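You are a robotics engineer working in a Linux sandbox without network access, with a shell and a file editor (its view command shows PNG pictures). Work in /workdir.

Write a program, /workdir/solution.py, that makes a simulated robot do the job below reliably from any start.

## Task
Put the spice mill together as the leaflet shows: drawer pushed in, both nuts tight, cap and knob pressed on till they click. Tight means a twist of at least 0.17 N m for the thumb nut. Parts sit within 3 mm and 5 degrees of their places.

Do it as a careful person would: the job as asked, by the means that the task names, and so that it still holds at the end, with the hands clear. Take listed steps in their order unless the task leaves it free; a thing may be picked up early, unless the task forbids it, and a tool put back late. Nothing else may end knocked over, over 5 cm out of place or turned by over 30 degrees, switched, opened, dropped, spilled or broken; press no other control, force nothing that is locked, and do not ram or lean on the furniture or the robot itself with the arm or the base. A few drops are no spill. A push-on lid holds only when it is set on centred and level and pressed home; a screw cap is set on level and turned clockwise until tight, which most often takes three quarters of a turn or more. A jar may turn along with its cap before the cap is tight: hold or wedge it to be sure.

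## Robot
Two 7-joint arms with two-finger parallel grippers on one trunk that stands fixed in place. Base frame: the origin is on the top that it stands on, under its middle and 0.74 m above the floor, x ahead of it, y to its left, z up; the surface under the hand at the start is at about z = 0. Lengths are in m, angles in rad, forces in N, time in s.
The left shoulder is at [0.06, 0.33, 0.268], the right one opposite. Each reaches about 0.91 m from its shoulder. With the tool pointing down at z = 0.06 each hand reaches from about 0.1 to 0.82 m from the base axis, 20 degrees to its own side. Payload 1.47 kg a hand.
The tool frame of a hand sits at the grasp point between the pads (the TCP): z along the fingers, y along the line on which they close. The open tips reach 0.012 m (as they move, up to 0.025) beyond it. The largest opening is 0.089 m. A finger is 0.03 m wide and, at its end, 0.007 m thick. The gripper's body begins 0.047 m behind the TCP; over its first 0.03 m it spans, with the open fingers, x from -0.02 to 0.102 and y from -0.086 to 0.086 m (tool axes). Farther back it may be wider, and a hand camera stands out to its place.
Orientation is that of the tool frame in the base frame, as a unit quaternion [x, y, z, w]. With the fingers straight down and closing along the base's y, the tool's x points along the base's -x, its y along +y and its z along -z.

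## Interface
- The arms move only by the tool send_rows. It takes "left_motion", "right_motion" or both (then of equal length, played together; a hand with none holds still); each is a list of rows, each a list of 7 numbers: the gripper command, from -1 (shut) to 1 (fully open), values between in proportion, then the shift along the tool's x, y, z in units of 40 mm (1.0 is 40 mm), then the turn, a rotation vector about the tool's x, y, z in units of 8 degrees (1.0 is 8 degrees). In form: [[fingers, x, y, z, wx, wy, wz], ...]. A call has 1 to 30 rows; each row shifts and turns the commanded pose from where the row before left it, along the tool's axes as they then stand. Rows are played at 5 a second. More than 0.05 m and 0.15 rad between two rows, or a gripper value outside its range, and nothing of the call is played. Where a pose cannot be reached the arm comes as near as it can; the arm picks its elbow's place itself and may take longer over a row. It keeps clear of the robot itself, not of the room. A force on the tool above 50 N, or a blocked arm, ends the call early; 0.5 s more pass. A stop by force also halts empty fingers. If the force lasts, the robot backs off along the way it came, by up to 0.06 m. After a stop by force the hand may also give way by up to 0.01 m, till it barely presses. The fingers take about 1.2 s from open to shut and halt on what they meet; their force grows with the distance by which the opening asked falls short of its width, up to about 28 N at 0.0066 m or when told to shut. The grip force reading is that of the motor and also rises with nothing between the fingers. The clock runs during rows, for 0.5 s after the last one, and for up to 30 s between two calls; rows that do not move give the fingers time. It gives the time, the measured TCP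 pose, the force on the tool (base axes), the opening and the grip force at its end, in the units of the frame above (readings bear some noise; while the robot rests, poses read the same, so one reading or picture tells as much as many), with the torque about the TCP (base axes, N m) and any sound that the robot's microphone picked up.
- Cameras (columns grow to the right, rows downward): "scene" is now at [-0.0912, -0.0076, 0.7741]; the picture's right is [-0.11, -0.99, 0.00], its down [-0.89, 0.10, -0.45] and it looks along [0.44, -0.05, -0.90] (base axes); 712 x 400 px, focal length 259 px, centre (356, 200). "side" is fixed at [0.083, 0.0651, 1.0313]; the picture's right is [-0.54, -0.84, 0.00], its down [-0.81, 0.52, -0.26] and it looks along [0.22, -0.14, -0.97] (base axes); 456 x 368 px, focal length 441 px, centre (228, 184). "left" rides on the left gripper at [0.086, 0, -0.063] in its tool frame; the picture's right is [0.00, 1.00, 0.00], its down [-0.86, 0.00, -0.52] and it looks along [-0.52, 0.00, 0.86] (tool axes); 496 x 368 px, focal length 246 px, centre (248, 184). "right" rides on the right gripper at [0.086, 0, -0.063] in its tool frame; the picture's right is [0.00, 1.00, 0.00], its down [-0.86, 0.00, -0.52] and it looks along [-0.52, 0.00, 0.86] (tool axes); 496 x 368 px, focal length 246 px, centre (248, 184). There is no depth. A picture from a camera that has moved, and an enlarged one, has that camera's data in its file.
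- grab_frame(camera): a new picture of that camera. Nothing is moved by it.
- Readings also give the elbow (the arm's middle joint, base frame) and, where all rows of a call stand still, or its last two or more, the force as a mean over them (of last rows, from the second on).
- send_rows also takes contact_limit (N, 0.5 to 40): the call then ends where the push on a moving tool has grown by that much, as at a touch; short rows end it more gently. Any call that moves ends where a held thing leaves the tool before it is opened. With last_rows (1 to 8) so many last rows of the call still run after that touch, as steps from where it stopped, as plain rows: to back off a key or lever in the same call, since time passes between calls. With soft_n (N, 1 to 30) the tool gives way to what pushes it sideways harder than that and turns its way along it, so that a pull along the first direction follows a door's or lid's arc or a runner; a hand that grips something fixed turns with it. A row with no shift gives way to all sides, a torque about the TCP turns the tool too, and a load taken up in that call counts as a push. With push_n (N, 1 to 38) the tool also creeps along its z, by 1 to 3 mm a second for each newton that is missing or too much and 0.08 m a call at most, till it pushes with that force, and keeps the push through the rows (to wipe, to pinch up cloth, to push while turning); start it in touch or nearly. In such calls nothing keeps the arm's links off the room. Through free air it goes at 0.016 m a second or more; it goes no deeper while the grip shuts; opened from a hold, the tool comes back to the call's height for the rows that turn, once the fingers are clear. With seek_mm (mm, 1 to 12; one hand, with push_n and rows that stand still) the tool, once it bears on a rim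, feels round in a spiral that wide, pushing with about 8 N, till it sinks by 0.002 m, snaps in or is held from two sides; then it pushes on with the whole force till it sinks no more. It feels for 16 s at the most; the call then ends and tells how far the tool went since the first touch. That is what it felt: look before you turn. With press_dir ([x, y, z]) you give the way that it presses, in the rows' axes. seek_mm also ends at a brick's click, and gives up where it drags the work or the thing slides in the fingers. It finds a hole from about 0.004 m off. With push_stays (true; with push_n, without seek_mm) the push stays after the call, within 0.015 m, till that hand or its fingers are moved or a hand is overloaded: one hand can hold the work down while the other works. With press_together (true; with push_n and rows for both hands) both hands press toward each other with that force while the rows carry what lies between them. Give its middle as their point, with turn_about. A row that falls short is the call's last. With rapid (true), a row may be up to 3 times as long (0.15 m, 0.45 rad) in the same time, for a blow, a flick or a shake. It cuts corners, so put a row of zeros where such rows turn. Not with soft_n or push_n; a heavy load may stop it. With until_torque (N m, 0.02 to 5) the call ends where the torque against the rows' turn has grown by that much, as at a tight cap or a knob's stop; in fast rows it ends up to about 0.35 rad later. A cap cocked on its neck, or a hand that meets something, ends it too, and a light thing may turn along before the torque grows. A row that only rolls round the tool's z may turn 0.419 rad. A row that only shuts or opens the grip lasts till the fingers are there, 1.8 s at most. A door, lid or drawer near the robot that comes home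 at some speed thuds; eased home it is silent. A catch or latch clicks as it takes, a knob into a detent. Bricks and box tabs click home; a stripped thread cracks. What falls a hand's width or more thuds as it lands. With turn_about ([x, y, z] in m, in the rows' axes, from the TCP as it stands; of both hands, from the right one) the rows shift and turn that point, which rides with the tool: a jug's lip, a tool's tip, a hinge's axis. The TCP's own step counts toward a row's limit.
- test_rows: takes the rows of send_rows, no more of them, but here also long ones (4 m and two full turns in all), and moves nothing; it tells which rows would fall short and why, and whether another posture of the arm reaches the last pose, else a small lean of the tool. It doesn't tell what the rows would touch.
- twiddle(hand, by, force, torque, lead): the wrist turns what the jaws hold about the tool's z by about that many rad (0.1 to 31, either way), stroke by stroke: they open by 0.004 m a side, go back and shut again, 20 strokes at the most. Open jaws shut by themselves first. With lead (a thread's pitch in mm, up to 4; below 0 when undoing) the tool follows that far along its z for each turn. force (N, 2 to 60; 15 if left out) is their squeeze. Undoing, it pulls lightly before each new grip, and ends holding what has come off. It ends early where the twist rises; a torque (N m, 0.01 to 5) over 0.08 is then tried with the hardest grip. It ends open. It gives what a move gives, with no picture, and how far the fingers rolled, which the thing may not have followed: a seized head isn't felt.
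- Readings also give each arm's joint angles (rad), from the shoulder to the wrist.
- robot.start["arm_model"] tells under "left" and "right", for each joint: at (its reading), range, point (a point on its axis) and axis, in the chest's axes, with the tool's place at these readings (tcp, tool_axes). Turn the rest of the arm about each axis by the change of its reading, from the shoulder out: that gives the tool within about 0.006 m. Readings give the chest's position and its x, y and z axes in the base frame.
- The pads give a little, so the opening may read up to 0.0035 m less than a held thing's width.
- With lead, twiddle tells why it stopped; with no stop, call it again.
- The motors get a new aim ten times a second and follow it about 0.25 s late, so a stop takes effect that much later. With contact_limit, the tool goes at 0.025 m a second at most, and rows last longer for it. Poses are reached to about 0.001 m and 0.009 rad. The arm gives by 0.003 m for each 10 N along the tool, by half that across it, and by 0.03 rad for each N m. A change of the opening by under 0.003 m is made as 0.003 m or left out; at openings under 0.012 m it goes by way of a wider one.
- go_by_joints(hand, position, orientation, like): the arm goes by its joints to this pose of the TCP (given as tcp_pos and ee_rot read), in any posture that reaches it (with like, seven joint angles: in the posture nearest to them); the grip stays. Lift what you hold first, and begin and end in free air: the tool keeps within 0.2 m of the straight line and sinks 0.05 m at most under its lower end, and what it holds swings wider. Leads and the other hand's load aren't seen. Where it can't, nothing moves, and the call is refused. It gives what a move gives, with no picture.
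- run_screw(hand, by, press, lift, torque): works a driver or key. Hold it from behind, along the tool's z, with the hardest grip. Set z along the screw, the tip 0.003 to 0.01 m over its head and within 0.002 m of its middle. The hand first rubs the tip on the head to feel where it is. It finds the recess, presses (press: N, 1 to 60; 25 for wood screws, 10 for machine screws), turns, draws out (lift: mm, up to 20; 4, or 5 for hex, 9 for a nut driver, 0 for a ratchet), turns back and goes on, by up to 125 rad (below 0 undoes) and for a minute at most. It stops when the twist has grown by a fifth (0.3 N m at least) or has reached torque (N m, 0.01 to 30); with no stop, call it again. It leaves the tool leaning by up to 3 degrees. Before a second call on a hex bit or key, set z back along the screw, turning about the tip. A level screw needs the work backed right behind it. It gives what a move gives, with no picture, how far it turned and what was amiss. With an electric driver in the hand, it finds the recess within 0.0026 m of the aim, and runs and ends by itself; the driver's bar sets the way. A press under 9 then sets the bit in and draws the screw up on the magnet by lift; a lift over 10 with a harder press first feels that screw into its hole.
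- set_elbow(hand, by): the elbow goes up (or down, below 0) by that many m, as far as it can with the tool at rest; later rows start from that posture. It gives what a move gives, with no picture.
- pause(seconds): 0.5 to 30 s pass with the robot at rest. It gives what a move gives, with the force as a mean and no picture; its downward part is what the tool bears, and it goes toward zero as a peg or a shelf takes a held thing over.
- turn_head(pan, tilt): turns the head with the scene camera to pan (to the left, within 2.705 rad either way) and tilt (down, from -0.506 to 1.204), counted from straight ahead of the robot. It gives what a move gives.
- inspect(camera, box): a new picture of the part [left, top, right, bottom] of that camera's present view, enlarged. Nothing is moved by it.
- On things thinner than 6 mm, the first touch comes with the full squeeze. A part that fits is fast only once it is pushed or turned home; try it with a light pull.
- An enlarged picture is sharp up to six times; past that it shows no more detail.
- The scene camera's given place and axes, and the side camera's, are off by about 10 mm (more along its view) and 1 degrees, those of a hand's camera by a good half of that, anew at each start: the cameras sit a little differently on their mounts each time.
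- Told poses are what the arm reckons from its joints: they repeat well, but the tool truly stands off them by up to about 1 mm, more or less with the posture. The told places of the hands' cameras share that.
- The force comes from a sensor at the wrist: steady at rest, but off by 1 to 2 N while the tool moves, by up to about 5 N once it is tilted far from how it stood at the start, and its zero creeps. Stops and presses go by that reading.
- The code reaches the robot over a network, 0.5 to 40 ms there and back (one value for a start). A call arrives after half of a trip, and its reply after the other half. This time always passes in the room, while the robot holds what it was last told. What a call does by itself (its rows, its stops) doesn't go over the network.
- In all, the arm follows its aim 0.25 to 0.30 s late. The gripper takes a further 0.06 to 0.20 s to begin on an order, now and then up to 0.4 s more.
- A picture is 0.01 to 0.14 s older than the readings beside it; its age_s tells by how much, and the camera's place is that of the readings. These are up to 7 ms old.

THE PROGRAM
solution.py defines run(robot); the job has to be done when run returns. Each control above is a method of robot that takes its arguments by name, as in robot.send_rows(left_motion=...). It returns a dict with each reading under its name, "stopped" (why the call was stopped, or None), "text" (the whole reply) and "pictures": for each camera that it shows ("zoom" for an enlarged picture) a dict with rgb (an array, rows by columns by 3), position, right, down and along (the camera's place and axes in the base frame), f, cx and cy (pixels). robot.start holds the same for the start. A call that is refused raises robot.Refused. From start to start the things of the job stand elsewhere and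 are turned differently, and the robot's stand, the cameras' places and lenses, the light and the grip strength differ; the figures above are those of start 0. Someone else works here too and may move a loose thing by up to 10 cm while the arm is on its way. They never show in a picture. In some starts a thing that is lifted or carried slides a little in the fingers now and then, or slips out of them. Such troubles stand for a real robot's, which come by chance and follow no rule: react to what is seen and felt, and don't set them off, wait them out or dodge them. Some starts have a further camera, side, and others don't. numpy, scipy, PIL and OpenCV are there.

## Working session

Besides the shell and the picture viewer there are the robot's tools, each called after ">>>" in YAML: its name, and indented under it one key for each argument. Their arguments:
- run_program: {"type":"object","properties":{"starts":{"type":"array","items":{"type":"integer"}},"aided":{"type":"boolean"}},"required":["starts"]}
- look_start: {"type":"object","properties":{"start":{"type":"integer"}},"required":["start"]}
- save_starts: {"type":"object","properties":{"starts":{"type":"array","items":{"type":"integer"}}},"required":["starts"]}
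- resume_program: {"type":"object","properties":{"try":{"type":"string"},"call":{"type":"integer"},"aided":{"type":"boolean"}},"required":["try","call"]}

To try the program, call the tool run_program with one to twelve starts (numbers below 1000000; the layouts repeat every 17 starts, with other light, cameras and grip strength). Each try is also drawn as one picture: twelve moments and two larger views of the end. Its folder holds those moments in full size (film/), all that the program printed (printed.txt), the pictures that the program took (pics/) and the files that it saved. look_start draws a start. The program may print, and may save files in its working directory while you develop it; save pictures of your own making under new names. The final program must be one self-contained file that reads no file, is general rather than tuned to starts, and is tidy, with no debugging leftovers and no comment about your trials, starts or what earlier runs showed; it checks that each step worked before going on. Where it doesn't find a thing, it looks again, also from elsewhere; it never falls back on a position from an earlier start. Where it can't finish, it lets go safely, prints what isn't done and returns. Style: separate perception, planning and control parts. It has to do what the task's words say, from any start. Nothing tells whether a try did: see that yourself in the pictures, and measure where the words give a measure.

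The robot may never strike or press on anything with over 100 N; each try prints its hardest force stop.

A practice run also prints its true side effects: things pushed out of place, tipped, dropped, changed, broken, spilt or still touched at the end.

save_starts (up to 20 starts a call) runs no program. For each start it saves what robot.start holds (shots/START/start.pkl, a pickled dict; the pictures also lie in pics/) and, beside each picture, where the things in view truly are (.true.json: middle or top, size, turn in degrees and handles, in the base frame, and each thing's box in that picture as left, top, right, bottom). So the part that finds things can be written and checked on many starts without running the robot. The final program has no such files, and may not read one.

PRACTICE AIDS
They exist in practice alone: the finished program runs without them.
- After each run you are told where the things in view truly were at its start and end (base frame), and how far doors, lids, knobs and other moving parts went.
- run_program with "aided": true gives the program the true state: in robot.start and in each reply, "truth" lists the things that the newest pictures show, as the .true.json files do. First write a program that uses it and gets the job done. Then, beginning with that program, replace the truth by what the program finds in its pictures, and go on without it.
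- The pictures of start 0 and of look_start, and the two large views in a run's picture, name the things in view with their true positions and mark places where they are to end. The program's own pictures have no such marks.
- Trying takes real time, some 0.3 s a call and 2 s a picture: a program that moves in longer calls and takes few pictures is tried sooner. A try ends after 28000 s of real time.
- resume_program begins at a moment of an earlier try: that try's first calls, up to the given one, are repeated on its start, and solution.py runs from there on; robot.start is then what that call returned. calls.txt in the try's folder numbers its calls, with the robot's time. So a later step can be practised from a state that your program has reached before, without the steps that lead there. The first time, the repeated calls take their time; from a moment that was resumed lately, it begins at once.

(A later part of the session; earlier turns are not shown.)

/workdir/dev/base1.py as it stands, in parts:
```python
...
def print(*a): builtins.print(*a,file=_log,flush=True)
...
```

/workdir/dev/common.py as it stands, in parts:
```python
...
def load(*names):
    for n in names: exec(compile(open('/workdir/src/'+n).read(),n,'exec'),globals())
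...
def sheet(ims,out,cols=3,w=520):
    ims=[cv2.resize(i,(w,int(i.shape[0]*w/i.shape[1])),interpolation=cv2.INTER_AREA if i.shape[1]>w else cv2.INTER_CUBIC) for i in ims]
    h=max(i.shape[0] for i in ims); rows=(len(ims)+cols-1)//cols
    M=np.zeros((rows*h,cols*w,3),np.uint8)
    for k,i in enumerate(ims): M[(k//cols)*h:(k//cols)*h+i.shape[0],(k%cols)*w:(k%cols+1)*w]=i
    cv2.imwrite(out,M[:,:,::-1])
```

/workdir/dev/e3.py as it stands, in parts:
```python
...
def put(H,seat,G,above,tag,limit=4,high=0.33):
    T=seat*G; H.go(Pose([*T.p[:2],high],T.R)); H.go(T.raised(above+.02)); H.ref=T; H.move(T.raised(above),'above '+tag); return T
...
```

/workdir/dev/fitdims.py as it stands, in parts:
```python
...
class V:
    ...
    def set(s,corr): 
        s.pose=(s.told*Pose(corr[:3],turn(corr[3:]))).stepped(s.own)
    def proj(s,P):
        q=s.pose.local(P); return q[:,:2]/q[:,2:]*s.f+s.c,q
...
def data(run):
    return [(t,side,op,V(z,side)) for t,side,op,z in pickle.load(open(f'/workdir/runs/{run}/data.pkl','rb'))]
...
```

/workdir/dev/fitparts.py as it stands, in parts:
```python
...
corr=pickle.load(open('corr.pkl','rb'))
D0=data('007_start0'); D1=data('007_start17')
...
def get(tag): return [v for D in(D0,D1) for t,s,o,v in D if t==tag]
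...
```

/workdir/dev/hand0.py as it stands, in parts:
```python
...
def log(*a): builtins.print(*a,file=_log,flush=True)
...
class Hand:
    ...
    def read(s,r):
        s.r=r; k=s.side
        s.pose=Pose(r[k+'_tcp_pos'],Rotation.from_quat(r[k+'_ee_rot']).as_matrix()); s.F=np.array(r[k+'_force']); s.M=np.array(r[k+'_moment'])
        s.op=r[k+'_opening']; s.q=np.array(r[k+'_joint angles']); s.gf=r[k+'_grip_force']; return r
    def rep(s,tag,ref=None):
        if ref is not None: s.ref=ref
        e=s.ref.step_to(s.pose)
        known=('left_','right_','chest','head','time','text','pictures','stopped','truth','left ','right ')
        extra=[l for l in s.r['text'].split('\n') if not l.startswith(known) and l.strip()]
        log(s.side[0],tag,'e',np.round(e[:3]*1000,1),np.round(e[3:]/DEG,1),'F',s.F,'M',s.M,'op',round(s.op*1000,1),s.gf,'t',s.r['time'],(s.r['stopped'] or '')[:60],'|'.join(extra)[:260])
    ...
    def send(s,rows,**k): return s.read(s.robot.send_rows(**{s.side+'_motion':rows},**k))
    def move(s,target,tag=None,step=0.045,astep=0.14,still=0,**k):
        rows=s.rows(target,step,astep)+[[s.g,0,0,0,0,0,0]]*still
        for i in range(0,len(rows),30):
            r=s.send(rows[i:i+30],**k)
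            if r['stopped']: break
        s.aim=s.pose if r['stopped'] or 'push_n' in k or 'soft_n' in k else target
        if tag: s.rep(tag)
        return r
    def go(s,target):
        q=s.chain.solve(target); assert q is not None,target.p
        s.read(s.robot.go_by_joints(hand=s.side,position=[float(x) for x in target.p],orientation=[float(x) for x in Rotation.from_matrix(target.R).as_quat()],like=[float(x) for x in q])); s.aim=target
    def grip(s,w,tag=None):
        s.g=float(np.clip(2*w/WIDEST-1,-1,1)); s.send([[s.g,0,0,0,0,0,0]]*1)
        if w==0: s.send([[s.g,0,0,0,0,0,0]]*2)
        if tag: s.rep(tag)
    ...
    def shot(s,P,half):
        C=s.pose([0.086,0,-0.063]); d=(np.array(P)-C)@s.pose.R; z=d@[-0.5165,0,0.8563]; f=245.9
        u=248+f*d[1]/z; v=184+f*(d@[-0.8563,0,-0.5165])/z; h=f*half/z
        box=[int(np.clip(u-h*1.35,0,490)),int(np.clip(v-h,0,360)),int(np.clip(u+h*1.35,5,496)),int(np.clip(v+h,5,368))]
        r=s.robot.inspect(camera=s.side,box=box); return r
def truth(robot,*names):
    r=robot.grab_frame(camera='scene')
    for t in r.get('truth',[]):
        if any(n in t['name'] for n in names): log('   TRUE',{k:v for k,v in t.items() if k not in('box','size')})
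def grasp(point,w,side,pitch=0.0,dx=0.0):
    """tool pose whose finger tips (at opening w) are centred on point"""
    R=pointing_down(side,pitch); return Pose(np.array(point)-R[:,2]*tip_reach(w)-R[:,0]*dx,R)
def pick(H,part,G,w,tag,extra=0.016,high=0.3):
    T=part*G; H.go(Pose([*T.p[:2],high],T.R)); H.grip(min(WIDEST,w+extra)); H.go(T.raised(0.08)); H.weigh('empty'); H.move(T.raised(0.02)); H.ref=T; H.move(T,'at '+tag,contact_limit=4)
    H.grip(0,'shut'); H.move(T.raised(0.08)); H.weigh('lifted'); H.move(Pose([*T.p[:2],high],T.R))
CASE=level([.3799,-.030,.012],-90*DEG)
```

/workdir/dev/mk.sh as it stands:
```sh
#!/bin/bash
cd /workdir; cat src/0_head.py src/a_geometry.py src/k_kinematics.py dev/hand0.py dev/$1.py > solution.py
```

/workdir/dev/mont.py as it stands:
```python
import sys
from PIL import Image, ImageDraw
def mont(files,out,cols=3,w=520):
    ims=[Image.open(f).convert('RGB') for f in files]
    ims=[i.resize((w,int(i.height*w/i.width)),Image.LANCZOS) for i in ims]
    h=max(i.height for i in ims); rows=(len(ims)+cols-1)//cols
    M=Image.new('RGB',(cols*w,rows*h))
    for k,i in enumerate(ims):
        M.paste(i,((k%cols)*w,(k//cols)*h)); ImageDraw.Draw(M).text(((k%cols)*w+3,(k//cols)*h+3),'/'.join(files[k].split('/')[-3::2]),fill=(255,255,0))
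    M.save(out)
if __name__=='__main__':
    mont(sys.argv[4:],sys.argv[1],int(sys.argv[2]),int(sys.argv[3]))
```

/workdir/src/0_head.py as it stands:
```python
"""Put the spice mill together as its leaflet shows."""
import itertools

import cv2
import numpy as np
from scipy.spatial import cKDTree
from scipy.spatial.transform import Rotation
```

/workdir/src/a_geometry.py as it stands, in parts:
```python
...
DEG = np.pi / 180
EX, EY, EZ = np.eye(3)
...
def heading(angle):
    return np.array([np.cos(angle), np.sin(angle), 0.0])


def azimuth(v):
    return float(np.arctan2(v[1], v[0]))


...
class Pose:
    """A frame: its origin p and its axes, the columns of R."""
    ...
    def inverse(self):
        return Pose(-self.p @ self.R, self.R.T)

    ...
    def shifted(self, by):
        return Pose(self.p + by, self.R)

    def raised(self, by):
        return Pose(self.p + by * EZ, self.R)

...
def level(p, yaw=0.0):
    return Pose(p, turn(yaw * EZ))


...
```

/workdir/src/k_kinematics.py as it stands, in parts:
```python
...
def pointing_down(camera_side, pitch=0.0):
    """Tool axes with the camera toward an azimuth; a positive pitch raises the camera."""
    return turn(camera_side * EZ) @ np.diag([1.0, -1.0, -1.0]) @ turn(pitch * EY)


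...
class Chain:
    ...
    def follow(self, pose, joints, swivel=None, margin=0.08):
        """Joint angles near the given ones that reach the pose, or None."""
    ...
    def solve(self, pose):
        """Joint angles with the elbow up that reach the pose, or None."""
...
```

```bash
cd /workdir
cd dev; python3 - <<'EOF'
from fitparts import *
print([t for t,s,o,v in D0])
vs=get('cap'); ims=[]
for v in vs[:4]:
    v.set(corr[v.cam]); im=v.rgb.copy(); o=v.proj(np.array([[.165,.042,.01],[.185,.042,.01],[.165,.062,.01]]))[0].astype(int)
    cv2.line(im,tuple(o[0]),tuple(o[1]),(255,255,0)); cv2.line(im,tuple(o[0]),tuple(o[2]),(0,255,0)); ims.append(im)
ims.append(cv2.imread('/workdir/runs/016_start0/pics/374_zoom.png')[:,:,::-1]); ims.append(cv2.imread('/workdir/runs/013_start0/pics/153_zoom.png')[:,:,::-1])
sheet(ims,'/workdir/pics/m.png',3,420)
EOF
```

```text
['case', 'case', 'case', 'case', 'case', 'case', 'case', 'case', 'fingers', 'fingers', 'fingers', 'fingers', 'hopper', 'hopper', 'hopper', 'ring', 'ring', 'spindle', 'spindle', 'case', 'case', 'case', 'case', 'case', 'case', 'case', 'case', 'fingers', 'fingers', 'fingers', 'fingers', 'drawer', 'drawer', 'drawer', 'drawer', 'crank', 'crank', 'knob', 'knob', 'nut', 'nut']
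```

View /workdir/pics/m.png

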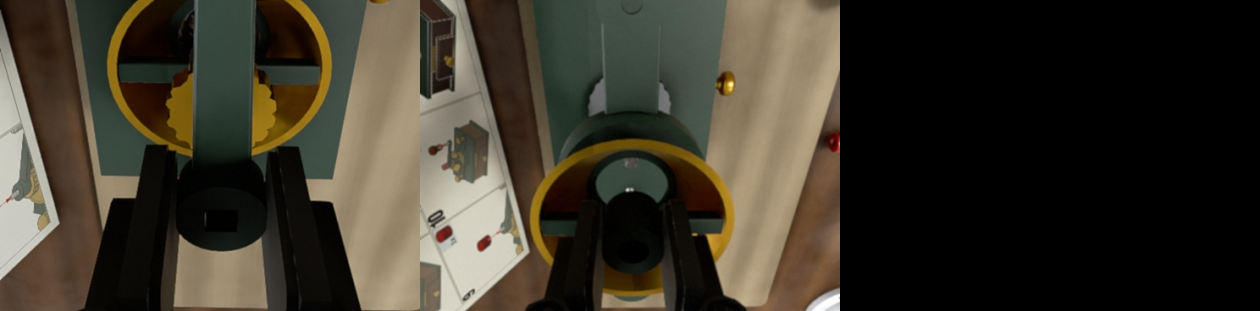

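```bash
cd /workdir; cat > dev/e7.py <<'EOF'
def run(robot):
    L,R=Hand(robot,'left'),Hand(robot,'right')
    R.go(Pose([0.33,-0.4,0.3],pointing_down(0)))
    c=np.array([.165,.042,.01]); out=[]
    for az in (90,-90,0):
        Rm=pointing_down(az*DEG,-15*DEG); al=Rm@[-0.5165,0,0.8563]
        L.go(Pose([.25,.1,.25],Rm)); L.go(Pose(c-al*.25-Rm@[.086,0,-.063],Rm)); out.append(L.shot(c,.02)['pictures']['zoom'])
    L.go(Pose([.25,.1,.25],Rm))
    pickle.dump(out,open('data.pkl','wb'))
EOF
dev/mk.sh e7
```

```text
(no output)
```

>>> resume_program:
  try: "016_start0"
  call: 331
  aided: true

```text
start 0: the program crashed; ended at 590 s after 2 calls; force stops 0; side effects: none; picture: runs/017_start0/film.png
truly, at the start (base frame, m): spice mill case middle [0.38, -0.03, 0.058], turned -90.0 degrees; mill drawer middle [0.207, -0.291, 0.033], turned 63.0 degrees; cone spindle middle [0.426, 0.122, 0.067], turned 7.0 degrees; burr ring middle [0.381, 0.277, 0.025], turned 158.0 degrees; mill hopper middle [0.225, 0.194, 0.038], turned -156.0 degrees; setting wheel middle [0.468, -0.154, 0.016], turned 110.0 degrees; mill crank middle [0.411, -0.314, 0.025], turned 159.0 degrees; thumb nut middle [0.287, -0.059, 0.023], turned -139.0 degrees; thumb nut middle [0.256, -0.156, 0.023], turned -143.0 degrees; spindle cap middle [0.165, 0.042, 0.01], turned 95.0 degrees; crank knob middle [0.204, -0.101, 0.032], turned -69.0 degrees; spice mill leaflet middle [0.609, -0.01, 0.133], turned -88.0 degrees; spice mill board middle [0.33, -0.03, 0.011], turned -90.0 degrees
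truly, at the end (base frame, m): spice mill case middle [0.38, -0.03, 0.058], turned -90.0 degrees; mill drawer middle [0.358, -0.03, 0.043], turned -90.0 degrees; cone spindle middle [0.38, -0.03, 0.118], turned 0.0 degrees; mill hopper middle [0.38, -0.03, 0.116], turned 90.0 degrees; setting wheel middle [0.38, -0.03, 0.146], turned 107.0 degrees; mill crank middle [0.381, -0.071, 0.16], turned -90.0 degrees; thumb nut middle [0.38, 0.044, 0.107], turned -87.0 degrees; thumb nut middle [0.38, -0.104, 0.107], turned 19.0 degrees; spindle cap middle [0.165, 0.042, 0.01], turned 95.0 degrees; crank knob middle [0.204, -0.101, 0.032], turned -69.0 degrees; spice mill board middle [0.33, -0.03, 0.011], turned -90.0 degrees; spice mill leaflet middle [0.609, -0.01, 0.133], turned -88.0 degrees
Traceback (most recent call last):
  File "solution.py", line 349, in run
    L.go(Pose([.25,.1,.25],Rm)); L.go(Pose(c-al*.25-Rm@[.086,0,-.063],Rm)); out.append(L.shot(c,.02)['pictures']['zoom'])
                                 ~~~~^^^^^^^^^^^^^^^^^^^^^^^^^^^^^^^^^^^^^
  File "solution.py", line 320, in go
    q=s.chain.solve(target); assert q is not None,target.p
                                    ^^^^^^^^^^^^^
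AssertionError: [0.17 0.12 0.14]
```

```bash
cd /workdir; cat > dev/e7.py <<'EOF'
def run(robot):
    L,R=Hand(robot,'left'),Hand(robot,'right')
    R.go(Pose([0.33,-0.4,0.3],pointing_down(0)))
    c=np.array([.165,.042,.01]); out=[]
    for az in (60,0,-90):
        Rm=pointing_down(az*DEG,-5*DEG); al=Rm@[-0.5165,0,0.8563]; T=Pose(c-al*.25-Rm@[.086,0,-.063],Rm)
        if L.chain.solve(T) is None: continue
        L.go(T.raised(.1)); L.go(T); out.append(L.shot(c,.02)['pictures']['zoom']); L.go(T.raised(.1))
    pickle.dump(out,open('data.pkl','wb'))
EOF
dev/mk.sh e7
```

```text
(no output)
```

>>> resume_program:
  try: "016_start0"
  call: 331
  aided: true

```text
start 0: the program ran to its end; ended at 601 s after 13 calls; force stops 0; side effects: none; picture: runs/018_start0/film.png
truly, at the start (base frame, m): spice mill case middle [0.38, -0.03, 0.058], turned -90.0 degrees; mill drawer middle [0.207, -0.291, 0.033], turned 63.0 degrees; cone spindle middle [0.426, 0.122, 0.067], turned 7.0 degrees; burr ring middle [0.381, 0.277, 0.025], turned 158.0 degrees; mill hopper middle [0.225, 0.194, 0.038], turned -156.0 degrees; setting wheel middle [0.468, -0.154, 0.016], turned 110.0 degrees; mill crank middle [0.411, -0.314, 0.025], turned 159.0 degrees; thumb nut middle [0.287, -0.059, 0.023], turned -139.0 degrees; thumb nut middle [0.256, -0.156, 0.023], turned -143.0 degrees; spindle cap middle [0.165, 0.042, 0.01], turned 95.0 degrees; crank knob middle [0.204, -0.101, 0.032], turned -69.0 degrees; spice mill leaflet middle [0.609, -0.01, 0.133], turned -88.0 degrees; spice mill board middle [0.33, -0.03, 0.011], turned -90.0 degrees
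truly, at the end (base frame, m): spice mill case middle [0.38, -0.03, 0.058], turned -90.0 degrees; mill drawer middle [0.358, -0.03, 0.043], turned -90.0 degrees; mill hopper middle [0.38, -0.03, 0.116], turned 90.0 degrees; thumb nut middle [0.38, 0.044, 0.107], turned -87.0 degrees; spindle cap middle [0.165, 0.042, 0.01], turned 95.0 degrees; crank knob middle [0.204, -0.101, 0.032], turned -69.0 degrees; spice mill board middle [0.33, -0.03, 0.011], turned -90.0 degrees
```

```bash
cd /workdir/dev; python3 - <<'EOF'
from fitparts import *
vs=[V(z,'007_start0left') for z in pickle.load(open('/workdir/runs/018_start0/data.pkl','rb'))]; ims=[]
for v in vs[:4]:
    v.set(corr[v.cam]); im=v.rgb.copy(); o=v.proj(np.array([[.165,.042,.01],[.185,.042,.01],[.165,.062,.01]]))[0].astype(int)
    cv2.line(im,tuple(o[0]),tuple(o[1]),(255,255,0)); cv2.line(im,tuple(o[0]),tuple(o[2]),(0,255,0)); ims.append(im)
sheet(ims,'/workdir/pics/m.png',3,420)
EOF
```

```text
(no output)
```

View /workdir/pics/m.png

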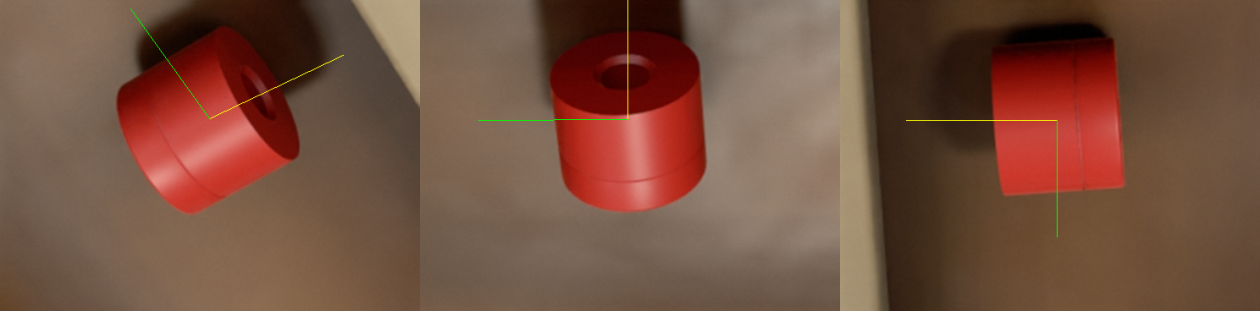

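```bash
cd /workdir; sed -n '1,6p' dev/e3.py > dev/e8.py; cat >> dev/e8.py <<'EOF'
def run(robot):
    L,R=Hand(robot,'left'),Hand(robot,'right')
    R.go(Pose([0.33,-0.4,0.3],pointing_down(0)))
    ax=heading(184*DEG); cap=Pose(np.array([.165,.0415,.010])-ax*.008,np.array([EZ,np.cross(ax,EZ),ax]).T)
    T=grasp(cap([0,0,.0175])-[0,0,.0085],.02,184*DEG); G=cap.inverse()*T
    pick(L,cap,G,.02,'cap',high=0.22)
    for az in range(-60,-180,-15):
        Rm=pointing_down(az*DEG,65*DEG); P=Pose([.40,.22,.012+.01*np.sin(25*DEG)],Rm@G.R.T); T=P*G; q=L.chain.solve(T); log(az,q,P.tilt/DEG)
        if q is not None and az<=-90: break
    L.go(T.raised(.2)); L.go(T.raised(.07)); L.ref=T; L.move(T.raised(.015)); L.move(T.raised(-.003),'down',contact_limit=2); L.grip(.04,'open'); L.move(T.shifted(-T.R[:,2]*.04+.02*EZ)); L.move(L.aim.raised(.15))
    L.go(Pose([.3,.36,.3],pointing_down(0)))
    r=robot.grab_frame(camera='left'); log([t for t in r['truth'] if 'cap' in t['name']])
    c=[t for t in r['truth'] if 'cap' in t['name']][0]['centre']
    cap=level([c[0],c[1],.012]); G=grasp([0,0,.004],.02,0)
    pick(L,cap,G,.02,'cap',high=0.25)
    T=put(L,CASE*level([0,0,.1495],90*DEG),G,.016,'cap',high=.27); L.shot(T.p-[0,0,.0],.04)
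    L.move(T.raised(-.003),'down',contact_limit=3)
    for f in (6,12,18,24):
        L.send([[-1,0,0,0,0,0,0]]*8,push_n=f); L.rep('push %d'%f); L.aim=L.pose
    L.grip(.036,'open'); L.move(T.raised(.1)); truth(robot,'cap','crank'); L.go(Pose([.3,.36,.3],pointing_down(0)))
    knob=level([.204,-.10047,.012]); G=grasp([0,0,.018],.03,0)
    truth(robot,'knob')
    pick(R,knob,G,.03,'knob',high=0.25)
    T=put(R,CASE*level([.082,0,.1433],0*DEG),G,.026,'knob',high=.27); R.shot(T.p-[0,0,.02],.04)
    R.move(T.raised(-.003),'down',contact_limit=3)
    for f in (6,12,18,24):
        R.send([[-1,0,0,0,0,0,0]]*8,push_n=f); R.rep('push %d'%f); R.aim=R.pose
    truth(robot,'cap','crank','knob','case')
    R.grip(.05,'open'); R.move(T.raised(.1)); truth(robot,'cap','crank','knob','case')
EOF
dev/mk.sh e8
```

```text
(no output)
```

>>> resume_program:
  try: "016_start0"
  call: 331
  aided: true

```text
start 0: the program ran to its end; ended at 681 s after 70 calls; force stops 0; side effects: none; picture: runs/019_start0/film.png
truly, at the start (base frame, m): spice mill case middle [0.38, -0.03, 0.058], turned -90.0 degrees; mill drawer middle [0.207, -0.291, 0.033], turned 63.0 degrees; cone spindle middle [0.426, 0.122, 0.067], turned 7.0 degrees; burr ring middle [0.381, 0.277, 0.025], turned 158.0 degrees; mill hopper middle [0.225, 0.194, 0.038], turned -156.0 degrees; setting wheel middle [0.468, -0.154, 0.016], turned 110.0 degrees; mill crank middle [0.411, -0.314, 0.025], turned 159.0 degrees; thumb nut middle [0.287, -0.059, 0.023], turned -139.0 degrees; thumb nut middle [0.256, -0.156, 0.023], turned -143.0 degrees; spindle cap middle [0.165, 0.042, 0.01], turned 95.0 degrees; crank knob middle [0.204, -0.101, 0.032], turned -69.0 degrees; spice mill leaflet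 middle [0.609, -0.01, 0.133], turned -88.0 degrees; spice mill board middle [0.33, -0.03, 0.011], turned -90.0 degrees
truly, at the end (base frame, m): spice mill case middle [0.38, -0.03, 0.058], turned -90.0 degrees; mill drawer middle [0.358, -0.03, 0.043], turned -90.0 degrees; cone spindle middle [0.38, -0.03, 0.118], turned 3.0 degrees; burr ring middle [0.381, -0.03, 0.087], turned 162.0 degrees; mill hopper middle [0.381, -0.03, 0.116], turned 90.0 degrees; setting wheel middle [0.38, -0.031, 0.146], turned 110.0 degrees; mill crank middle [0.382, -0.072, 0.16], turned -87.0 degrees; thumb nut middle [0.38, 0.044, 0.107], turned -87.0 degrees; thumb nut middle [0.38, -0.104, 0.107], turned 19.0 degrees; spindle cap middle [0.38, -0.032, 0.172], turned 90.0 degrees; crank knob middle [0.384, -0.115, 0.168], turned -154.0 degrees; spice mill board middle [0.33, -0.03, 0.011], turned -90.0 degrees; spice mill leaflet middle [0.609, -0.01, 0.133], turned -88.0 degrees
```

```bash
cd /workdir; cut -c1-260 runs/019*/log.txt | sed 's/the force on the tool.*//' | grep -v "^left\|^right\|^chest"; ls runs/019*/pics | grep png; tail -1 runs/019*/calls.txt
```

```text
l empty e [-173.9 -319.4 -203.1] [   0.    -0.  -175.9] F [-0.1 -0.2  0. ] M [ 0.03 -0.01 -0.01] op 35.5 0.1 t 592.5  
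l at cap e [ 0.1 -0.2  0. ] [ 0.2 -0.1  0. ] F [ 0.1 -0.3 -0.1] M [0.04 0.03 0.  ] op 35.5 0.0 t 594.9  
l shut e [ 0.1 -0.2  0. ] [ 0.1 -0.1  0. ] F [0.  0.1 0. ] M [-0.01  0.01  0.  ] op 19.5 28.5 t 597.3  
l lifted e [ 0.1  0.5 79.7] [ 0.1 -0.1  0. ] F [0.2 0.  0. ] M [0.   0.04 0.  ] op 19.5 28.4 t 599.8  
-60 None 25.000000000000036
-75 [-0.28  0.31 -0.    2.63  1.46  1.15 -2.92] 25.000000000000036
-90 [-0.27  0.4  -0.    2.46  1.19  1.23 -2.86] 25.000000000000036
l down e [ 0.3  0.1 -0.7] [ 0.  -0.2  0.2] F [-1.  -1.7  1.9] M [ 0.29 -0.07  0.12] op 19.5 27.5 t 607.4 stopped in row 1 (left hand): 
l open e [ 0.3  0.1 -0.7] [ 0.  -0.2  0.2] F [-0.7 -1.5  1.1] M [ 0.31 -0.06  0.1 ] op 39.5 0.0 t 608.6  
[{'name': 'spindle cap', 'centre': [0.401, 0.221, 0.02], 'size': [0.02, 0.02, 0.016], 'yaw': 100.0, 'tilt': 0, 'foot_top_z': [0.012, 0.028]}]
l empty e [ 1.1 -6.5 82. ] [50.7 50.4 79.5] F [ 0.  -0.2  0.4] M [ 0.03  0.01 -0.01] op 35.5 0.1 t 619.9  
l at cap e [ 0.1 -0.5  0.5] [0.2 0.1 0. ] F [0.1 0.1 0.3] M [-0.02  0.01  0.  ] op 35.5 0.0 t 622.2  
l shut e [ 0.1 -0.5  0.4] [0.2 0.1 0. ] F [-0.1  0.1  0.1] M [-0.02 -0.01  0.  ] op 19.5 28.2 t 624.6  
l lifted e [-0.2 -0.1 79.9] [0.2 0.1 0. ] F [ 0.  -0.1  0.2] M [ 0.01  0.01 -0.01] op 19.5 28.2 t 627.1  
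l above cap e [-0.3 -0.1 15.8] [0.1 0.1 0. ] F [0.1 0.  0.5] M [0.   0.01 0.  ] op 19.5 28.0 t 633.1  
l down e [ 0.3 -0.1  2.3] [0.1 0.  0. ] F [0.2 0.1 1.2] M [ 0.02 -0.04 -0.01] op 19.5 27.8 t 634.6 stopped in row 1 (left hand): 
l push 6 e [ 0.8 -0.8  2.1] [ 0.  -0.2  0. ] F [0.2 1.4 6.6] M [ 0.02  0.03 -0.01] op 19.5 28.4 t 636.8  
l push 12 e [ 1.4 -0.8  0.9] [-0.1 -0.3  0. ] F [-0.7  2.2 11.3] M [ 0.11  0.05 -0.02] op 19.5 27.5 t 639.0  heard: snap
l push 18 e [ 1.9 -0.9  0.4] [-0.2 -0.3  0. ] F [-2.5  4.2 17.4] M [ 0.12  0.02 -0.04] op 19.5 27.8 t 641.2  
l push 24 e [ 2.9 -0.8 -5.6] [-0.3 -0.5  0.1] F [-3.5  7.  23.7] M [-0.01  0.14 -0.01] op 20.0 27.7 t 643.4  
l open e [ 2.4 -0.5 -5.2] [-0.3 -0.5  0.1] F [-0.1 -0.4  0.3] M [0.05 0.   0.  ] op 36.0 0.0 t 645.4  
   TRUE {'name': 'mill crank', 'centre': [0.381, -0.071, 0.161], 'yaw': -89.0, 'tilt': 2, 'foot_top_z': [0.146, 0.177]}
   TRUE {'name': 'spindle cap', 'centre': [0.38, -0.031, 0.17], 'yaw': 103.0, 'tilt': 0, 'foot_top_z': [0.162, 0.178]}
   TRUE {'name': 'crank knob', 'centre': [0.204, -0.101, 0.032], 'yaw': -69.0, 'tilt': 0, 'foot_top_z': [0.012, 0.052]}
   TRUE {'name': 'crank knob', 'centre': [0.204, -0.101, 0.032], 'yaw': -69.0, 'tilt': 0, 'foot_top_z': [0.012, 0.052]}
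r empty e [-175.7  -70.1 -142.3] [ 0.2  0.1 90.2] F [-0.2 -0.3  0. ] M [ 0.04 -0.03  0.02] op 46.0 0.0 t 654.5  
r at knob e [-0.2  0.1 -0.6] [-0.1  0.1 -0.1] F [-0.2  0.   0.1] M [ 0.   -0.01  0.01] op 46.0 0.1 t 656.9  
r shut e [-0.2 -0.  -0.1] [ 0.   0.1 -0.1] F [ 0.  -0.1  0.3] M [ 0.04 -0.01  0.01] op 29.5 28.3 t 659.2  
r lifted e [ 0.   0.1 79.6] [ 0.   0.1 -0.1] F [-0.3 -0.4  0. ] M [ 0.05 -0.03  0.01] op 29.5 27.9 t 661.8  
r above knob e [-0.1  0.2 26.4] [-0.   0.2  0.2] F [ 0.  -0.4  0.1] M [0.05 0.02 0.01] op 29.5 28.4 t 666.7  
r down e [ 0.  -0.2 -1.4] [-0.   0.2  0.2] F [-0.2 -0.6  0.7] M [0.02 0.   0.02] op 29.5 27.7 t 668.8 stopped in row 1 (right hand): 
r push 6 e [ 0.7 -0.7 -2.7] [ 0.1  0.1 -0. ] F [-0.2 -4.2  5.6] M [0.01 0.02 0.02] op 29.5 27.9 t 671.0  
r push 12 e [  1.   -2.9 -14.3] [-0.1 -0.1 -0.1] F [-0.6 -7.5  8.1] M [-0.06 -0.03  0.  ] op 29.5 28.2 t 673.2  heard: pop
r push 18 e [  2.6  -0.8 -25.3] [ 0.1 -0.4 -0.1] F [ 0.4 -5.4 11.6] M [-0.09 -0.02 -0.02] op 29.3 28.4 t 675.4  heard: snap
r push 24 e [  3.3   2.6 -44.4] [ 0.2 -0.6  0.2] F [-0.2  0.5 12.3] M [-0.14 -0.04 -0.04] op 29.5 26.9 t 677.6  
   TRUE {'name': 'spice mill case', 'centre': [0.38, -0.03, 0.058], 'yaw': -90.0, 'tilt': 0, 'foot_top_z': [0.012, 0.103]}
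   TRUE {'name': 'mill crank', 'centre': [0.382, -0.072, 0.154], 'yaw': -88.0, 'tilt': 16, 'foot_top_z': [0.128, 0.181]}
   TRUE {'name': 'spindle cap', 'centre': [0.38, -0.032, 0.175], 'yaw': 83.0, 'tilt': 6, 'foot_top_z': [0.165, 0.184]}
   TRUE {'name': 'crank knob', 'centre': [0.383, -0.116, 0.156], 'yaw': -155.0, 'tilt': 16, 'foot_top_z': [0.131, 0.181]}
r open e [  4.2   3.9 -42.3] [ 0.2 -0.8  0.3] F [ 0.  -0.2  0. ] M [0.03 0.   0.01] op 50.5 0.1 t 679.8  
   TRUE {'name': 'spice mill case', 'centre': [0.38, -0.03, 0.058], 'yaw': -90.0, 'tilt': 0, 'foot_top_z': [0.012, 0.103]}
   TRUE {'name': 'mill crank', 'centre': [0.382, -0.072, 0.16], 'yaw': -87.0, 'tilt': 7, 'foot_top_z': [0.141, 0.179]}
   TRUE {'name': 'spindle cap', 'centre': [0.38, -0.032, 0.172], 'yaw': 90.0, 'tilt': 4, 'foot_top_z': [0.163, 0.181]}
   TRUE {'name': 'crank knob', 'centre': [0.384, -0.115, 0.168], 'yaw': -154.0, 'tilt': 7, 'foot_top_z': [0.146, 0.191]}
404_left.png
419_zoom.png
427_scene.png
429_scene.png
444_zoom.png
450_scene.png
453_scene.png
401 681.2 s grab_frame
```

```bash
cd /workdir
grep -n "668.8" runs/019*/calls.txt; cat > dev/e9.py <<'EOF'
def solve2(ch,pose):
    best=None
    wrist = pose.p - 0.2 * pose.R[:, 2]; swing = azimuth(wrist - ch.points[0]) * ch.axes[0, 2]
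    for q5,q6 in ((0,1.2),(1.4,1.4),(-1.4,1.4),(0,-.6)):
        for q7 in (-2,0,2):
            q=ch.follow(pose,np.array([swing,0,0,2.2,q5,q6,q7]),swivel=0.0)
            if q is not None:
                c=abs(q[4])+abs(q[2])+.2*abs(q[6])
                if best is None or c<best[0]: best=(c,q)
    return None if best is None else best[1]
def run(robot):
    L,R=Hand(robot,'left'),Hand(robot,'right')
    R.chain.solve=lambda p: solve2(R.chain,p)
    log([k for k in robot.start if 'left' not in k and 'right' not in k])
    R.grip(.046,'open'); R.move(R.aim.raised(.1)); truth(robot,'cap','crank','knob')
    R.grip(.066)
    for s in (1,-1):
        A=np.array([[0,s,0],[0,0,-s],[-1,0,0]]).T*1.0; T=CASE*Pose([.082+.010,0,.1604],A); log(np.linalg.det(A),R.chain.solve(T),T.R[:,0])
        if T.R[0,0]<0: break
    pre=T.shifted(-T.R[:,2]*.06); R.go(Pose([.36,-.25,.3],pointing_down(0))); R.go(pre.raised(.12)); R.go(pre); R.ref=T; R.rep('pre'); R.shot(T.p,.06)
    R.move(T,'in',contact_limit=3); R.shot(T.p,.05)
    for w in (.054,.048,.044,0): R.grip(w,'grip %s'%w)
    log([k for k in R.r if 'left' not in k and 'right' not in k]); R.shot(T.p,.05)
    truth(robot,'cap','crank','knob')
    R.grip(.066,'open'); R.move(pre); R.move(pre.raised(.15)); truth(robot,'cap','crank','knob','case')
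EOF
dev/mk.sh e9
```

```text
393:393 668.8 s send_rows
```

>>> resume_program:
  try: "019_start0"
  call: 393
  aided: true

```text
start 0: the program ran to its end; ended at 697 s after 21 calls; force stops 0; side effects: none; picture: runs/020_start0/film.png
truly, at the start (base frame, m): spice mill case middle [0.38, -0.03, 0.058], turned -90.0 degrees; mill drawer middle [0.207, -0.291, 0.033], turned 63.0 degrees; cone spindle middle [0.426, 0.122, 0.067], turned 7.0 degrees; burr ring middle [0.381, 0.277, 0.025], turned 158.0 degrees; mill hopper middle [0.225, 0.194, 0.038], turned -156.0 degrees; setting wheel middle [0.468, -0.154, 0.016], turned 110.0 degrees; mill crank middle [0.411, -0.314, 0.025], turned 159.0 degrees; thumb nut middle [0.287, -0.059, 0.023], turned -139.0 degrees; thumb nut middle [0.256, -0.156, 0.023], turned -143.0 degrees; spindle cap middle [0.165, 0.042, 0.01], turned 95.0 degrees; crank knob middle [0.204, -0.101, 0.032], turned -69.0 degrees; spice mill leaflet middle [0.609, -0.01, 0.133], turned -88.0 degrees; spice mill board middle [0.33, -0.03, 0.011], turned -90.0 degrees
truly, at the end (base frame, m): spice mill case middle [0.38, -0.03, 0.058], turned -90.0 degrees; mill drawer middle [0.358, -0.03, 0.043], turned -90.0 degrees; cone spindle middle [0.381, -0.031, 0.118], turned 0.0 degrees; burr ring middle [0.381, -0.03, 0.087], turned 162.0 degrees; mill hopper middle [0.381, -0.03, 0.116], turned 90.0 degrees; setting wheel middle [0.381, -0.031, 0.146], turned 107.0 degrees; mill crank middle [0.38, -0.072, 0.161], turned -90.0 degrees; thumb nut middle [0.38, 0.044, 0.107], turned -87.0 degrees; thumb nut middle [0.38, -0.104, 0.107], turned 19.0 degrees; spindle cap middle [0.381, -0.032, 0.171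], turned 102.0 degrees; crank knob middle [0.38, -0.115, 0.172], turned -157.0 degrees; spice mill board middle [0.33, -0.03, 0.011], turned -90.0 degrees; spice mill leaflet middle [0.609, -0.01, 0.133], turned -88.0 degrees
```

```bash
cd /workdir; cut -c1-260 runs/020*/log.txt | sed 's/the force on the tool.*//' | grep -v "^left\|^right\|^chest"; python3 dev/mont.py pics/m.png 3 420 runs/020*/pics/*zoom.png
```

```text
['stopped', 'text', 'time', 'chest position', 'chest axes', 'head pan, tilt', 'truth', 'pictures', 'arm_model']
r open e [ 0.   0.  -0.1] [0. 0. 0.] F [-0.1 -0.2 -0.1] M [0.02 0.   0.02] op 46.0 0.1 t 670.0  
   TRUE {'name': 'mill crank', 'centre': [0.381, -0.071, 0.161], 'yaw': -90.0, 'tilt': 3, 'foot_top_z': [0.146, 0.177]}
   TRUE {'name': 'spindle cap', 'centre': [0.38, -0.03, 0.171], 'yaw': 102.0, 'tilt': 1, 'foot_top_z': [0.162, 0.179]}
   TRUE {'name': 'crank knob', 'centre': [0.38, -0.113, 0.174], 'yaw': -157.0, 'tilt': 3, 'foot_top_z': [0.153, 0.195]}
1.0 [-0.13  0.21 -0.    2.6   1.45  1.61 -1.24] [1. 0. 0.]
1.0 [-0.13  0.21  0.    2.6   1.45  1.61  1.9 ] [-1. -0.  0.]
r pre e [ -0.2 -59.8  -0.4] [ 0.1 -0.1 -0.1] F [-0.6 -0.7 -0.1] M [ 0.02  0.01 -0.07] op 66.0 0.0 t 679.7  
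r in e [ 0.   0.  -0.3] [-0.2 -0.1 -0.1] F [-0.5 -0.7 -0.4] M [ 0.07  0.01 -0.06] op 66.0 0.1 t 682.8  
r grip 0.054 e [ 0.1 -0.1 -0.3] [-0.2 -0.1 -0.1] F [-0.6 -0.6 -0.4] M [ 0.06  0.01 -0.08] op 54.0 0.1 t 684.0  
r grip 0.048 e [ 0.1 -0.1 -0.5] [-0.2 -0.1 -0.1] F [-0.6 -0.8 -0.6] M [ 0.03  0.01 -0.08] op 48.0 0.3 t 685.0  
r grip 0.044 e [0.1 0.  0.4] [-0.2 -0.1 -0.1] F [-0.5 -1.  -0.7] M [ 0.08  0.01 -0.06] op 47.5 7.3 t 686.6  
r grip 0 e [ 0.1 -0.2  0.1] [-0.2 -0.1 -0.1] F [-0.4 -0.8 -0.5] M [ 0.05  0.   -0.04] op 46.5 27.6 t 693.2  
['stopped', 'text', 'time', 'chest position', 'chest axes', 'head pan, tilt', 'truth', 'pictures']
   TRUE {'name': 'mill crank', 'centre': [0.38, -0.07, 0.163], 'yaw': -90.0, 'tilt': 1, 'foot_top_z': [0.149, 0.176]}
   TRUE {'name': 'spindle cap', 'centre': [0.381, -0.03, 0.17], 'yaw': 102.0, 'tilt': 0, 'foot_top_z': [0.162, 0.178]}
   TRUE {'name': 'crank knob', 'centre': [0.38, -0.112, 0.176], 'yaw': -157.0, 'tilt': 0, 'foot_top_z': [0.156, 0.196]}
r open e [ 0.1 -0.2  0.1] [-0.2 -0.1 -0.1] F [-0.5 -0.7 -0.3] M [ 0.05  0.01 -0.05] op 66.5 0.2 t 694.4  
   TRUE {'name': 'spice mill case', 'centre': [0.38, -0.03, 0.058], 'yaw': -90.0, 'tilt': 0, 'foot_top_z': [0.012, 0.103]}
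   TRUE {'name': 'mill crank', 'centre': [0.38, -0.072, 0.161], 'yaw': -90.0, 'tilt': 3, 'foot_top_z': [0.145, 0.177]}
   TRUE {'name': 'spindle cap', 'centre': [0.381, -0.032, 0.171], 'yaw': 102.0, 'tilt': 1, 'foot_top_z': [0.162, 0.179]}
   TRUE {'name': 'crank knob', 'centre': [0.38, -0.115, 0.172], 'yaw': -157.0, 'tilt': 3, 'foot_top_z': [0.151, 0.194]}
```

View /workdir/pics/m.png

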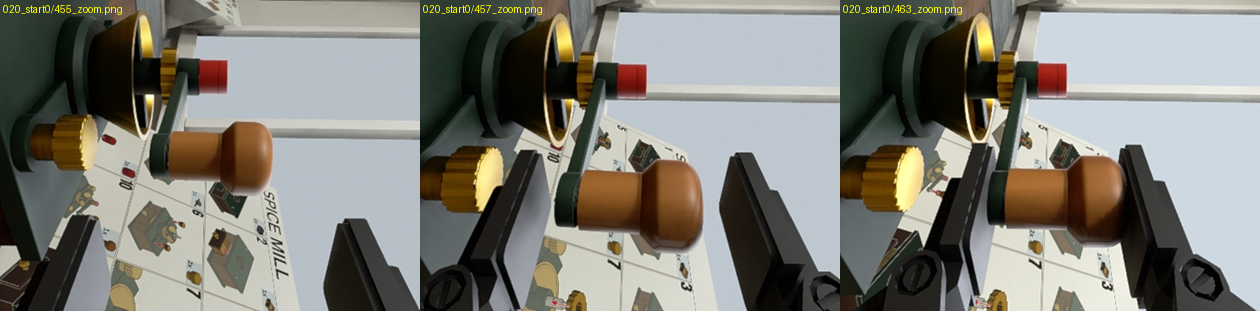

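```bash
cd /workdir; python3 - <<'EOF'
s=open('dev/hand0.py').read()
s=s.replace("s.r=r; k=s.side","s.r=r; k=s.side\n        if 'heard' in r.get('text',''): log('   HEARD',repr(r.get('heard')),r['time'])")
open('dev/hand0.py','w').write(s)
s=open('dev/e9.py').read()
s=s.replace("; R.shot(T.p,.06)","").replace("; R.shot(T.p,.05)","").replace("(.054,.048,.044,0)","(.054,.046,.043,.040,0)")
open('dev/e9.py','w').write(s)
EOF
dev/mk.sh e9
```

```text
(no output)
```

>>> resume_program:
  try: "019_start0"
  call: 393
  aided: true

```text
start 0: the program ran to its end; ended at 702 s after 19 calls; force stops 0; side effects: none; picture: runs/021_start0/film.png
truly, at the start (base frame, m): spice mill case middle [0.38, -0.03, 0.058], turned -90.0 degrees; mill drawer middle [0.207, -0.291, 0.033], turned 63.0 degrees; cone spindle middle [0.426, 0.122, 0.067], turned 7.0 degrees; burr ring middle [0.381, 0.277, 0.025], turned 158.0 degrees; mill hopper middle [0.225, 0.194, 0.038], turned -156.0 degrees; setting wheel middle [0.468, -0.154, 0.016], turned 110.0 degrees; mill crank middle [0.411, -0.314, 0.025], turned 159.0 degrees; thumb nut middle [0.287, -0.059, 0.023], turned -139.0 degrees; thumb nut middle [0.256, -0.156, 0.023], turned -143.0 degrees; spindle cap middle [0.165, 0.042, 0.01], turned 95.0 degrees; crank knob middle [0.204, -0.101, 0.032], turned -69.0 degrees; spice mill leaflet middle [0.609, -0.01, 0.133], turned -88.0 degrees; spice mill board middle [0.33, -0.03, 0.011], turned -90.0 degrees
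truly, at the end (base frame, m): spice mill case middle [0.38, -0.03, 0.058], turned -90.0 degrees; mill drawer middle [0.358, -0.03, 0.043], turned -90.0 degrees; cone spindle middle [0.381, -0.031, 0.118], turned 0.0 degrees; burr ring middle [0.381, -0.03, 0.087], turned 162.0 degrees; mill hopper middle [0.381, -0.03, 0.116], turned 90.0 degrees; setting wheel middle [0.381, -0.031, 0.146], turned 107.0 degrees; mill crank middle [0.38, -0.072, 0.161], turned -90.0 degrees; thumb nut middle [0.38, 0.044, 0.107], turned -87.0 degrees; thumb nut middle [0.38, -0.104, 0.107], turned 19.0 degrees; spindle cap middle [0.381, -0.032, 0.171], turned 102.0 degrees; crank knob middle [0.38, -0.115, 0.172], turned -157.0 degrees; spice mill board middle [0.33, -0.03, 0.011], turned -90.0 degrees; spice mill leaflet middle [0.609, -0.01, 0.133], turned -88.0 degrees
```

```bash
cd /workdir; cut -c1-160 runs/021*/log.txt | grep -i "grip\|heard"
```

```text
r grip 0.054 e [-0.3 -0.1  0. ] [-0.2 -0.   0.2] F [-0.7 -0.4 -0.2] M [ 0.04  0.01 -0.08] op 54.0 0.1 t 683.9  
r grip 0.046 e [-0.3 -0.1 -0.2] [-0.2 -0.   0.2] F [-0.7 -0.7 -0.6] M [ 0.06  0.01 -0.09] op 48.0 3.1 t 684.9  
r grip 0.043 e [-0.3 -0.2 -0.3] [-0.1 -0.  -0. ] F [-0.7 -0.6 -0.5] M [ 0.08  0.01 -0.1 ] op 47.5 10.4 t 686.1  
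   HEARD 'snap' 691.7
r grip 0.04 e [-0.1 -0.5 -0.5] [ 0.  0. -0.] F [-0.7 -0.8 -0.3] M [ 0.08  0.02 -0.1 ] op 46.5 17.1 t 691.7  heard: snap
r grip 0 e [-0.3 -0.5 -0.1] [-0.1 -0.  -0. ] F [-0.6 -0.7 -1.3] M [ 0.02  0.01 -0.08] op 46.5 26.7 t 698.2  
```

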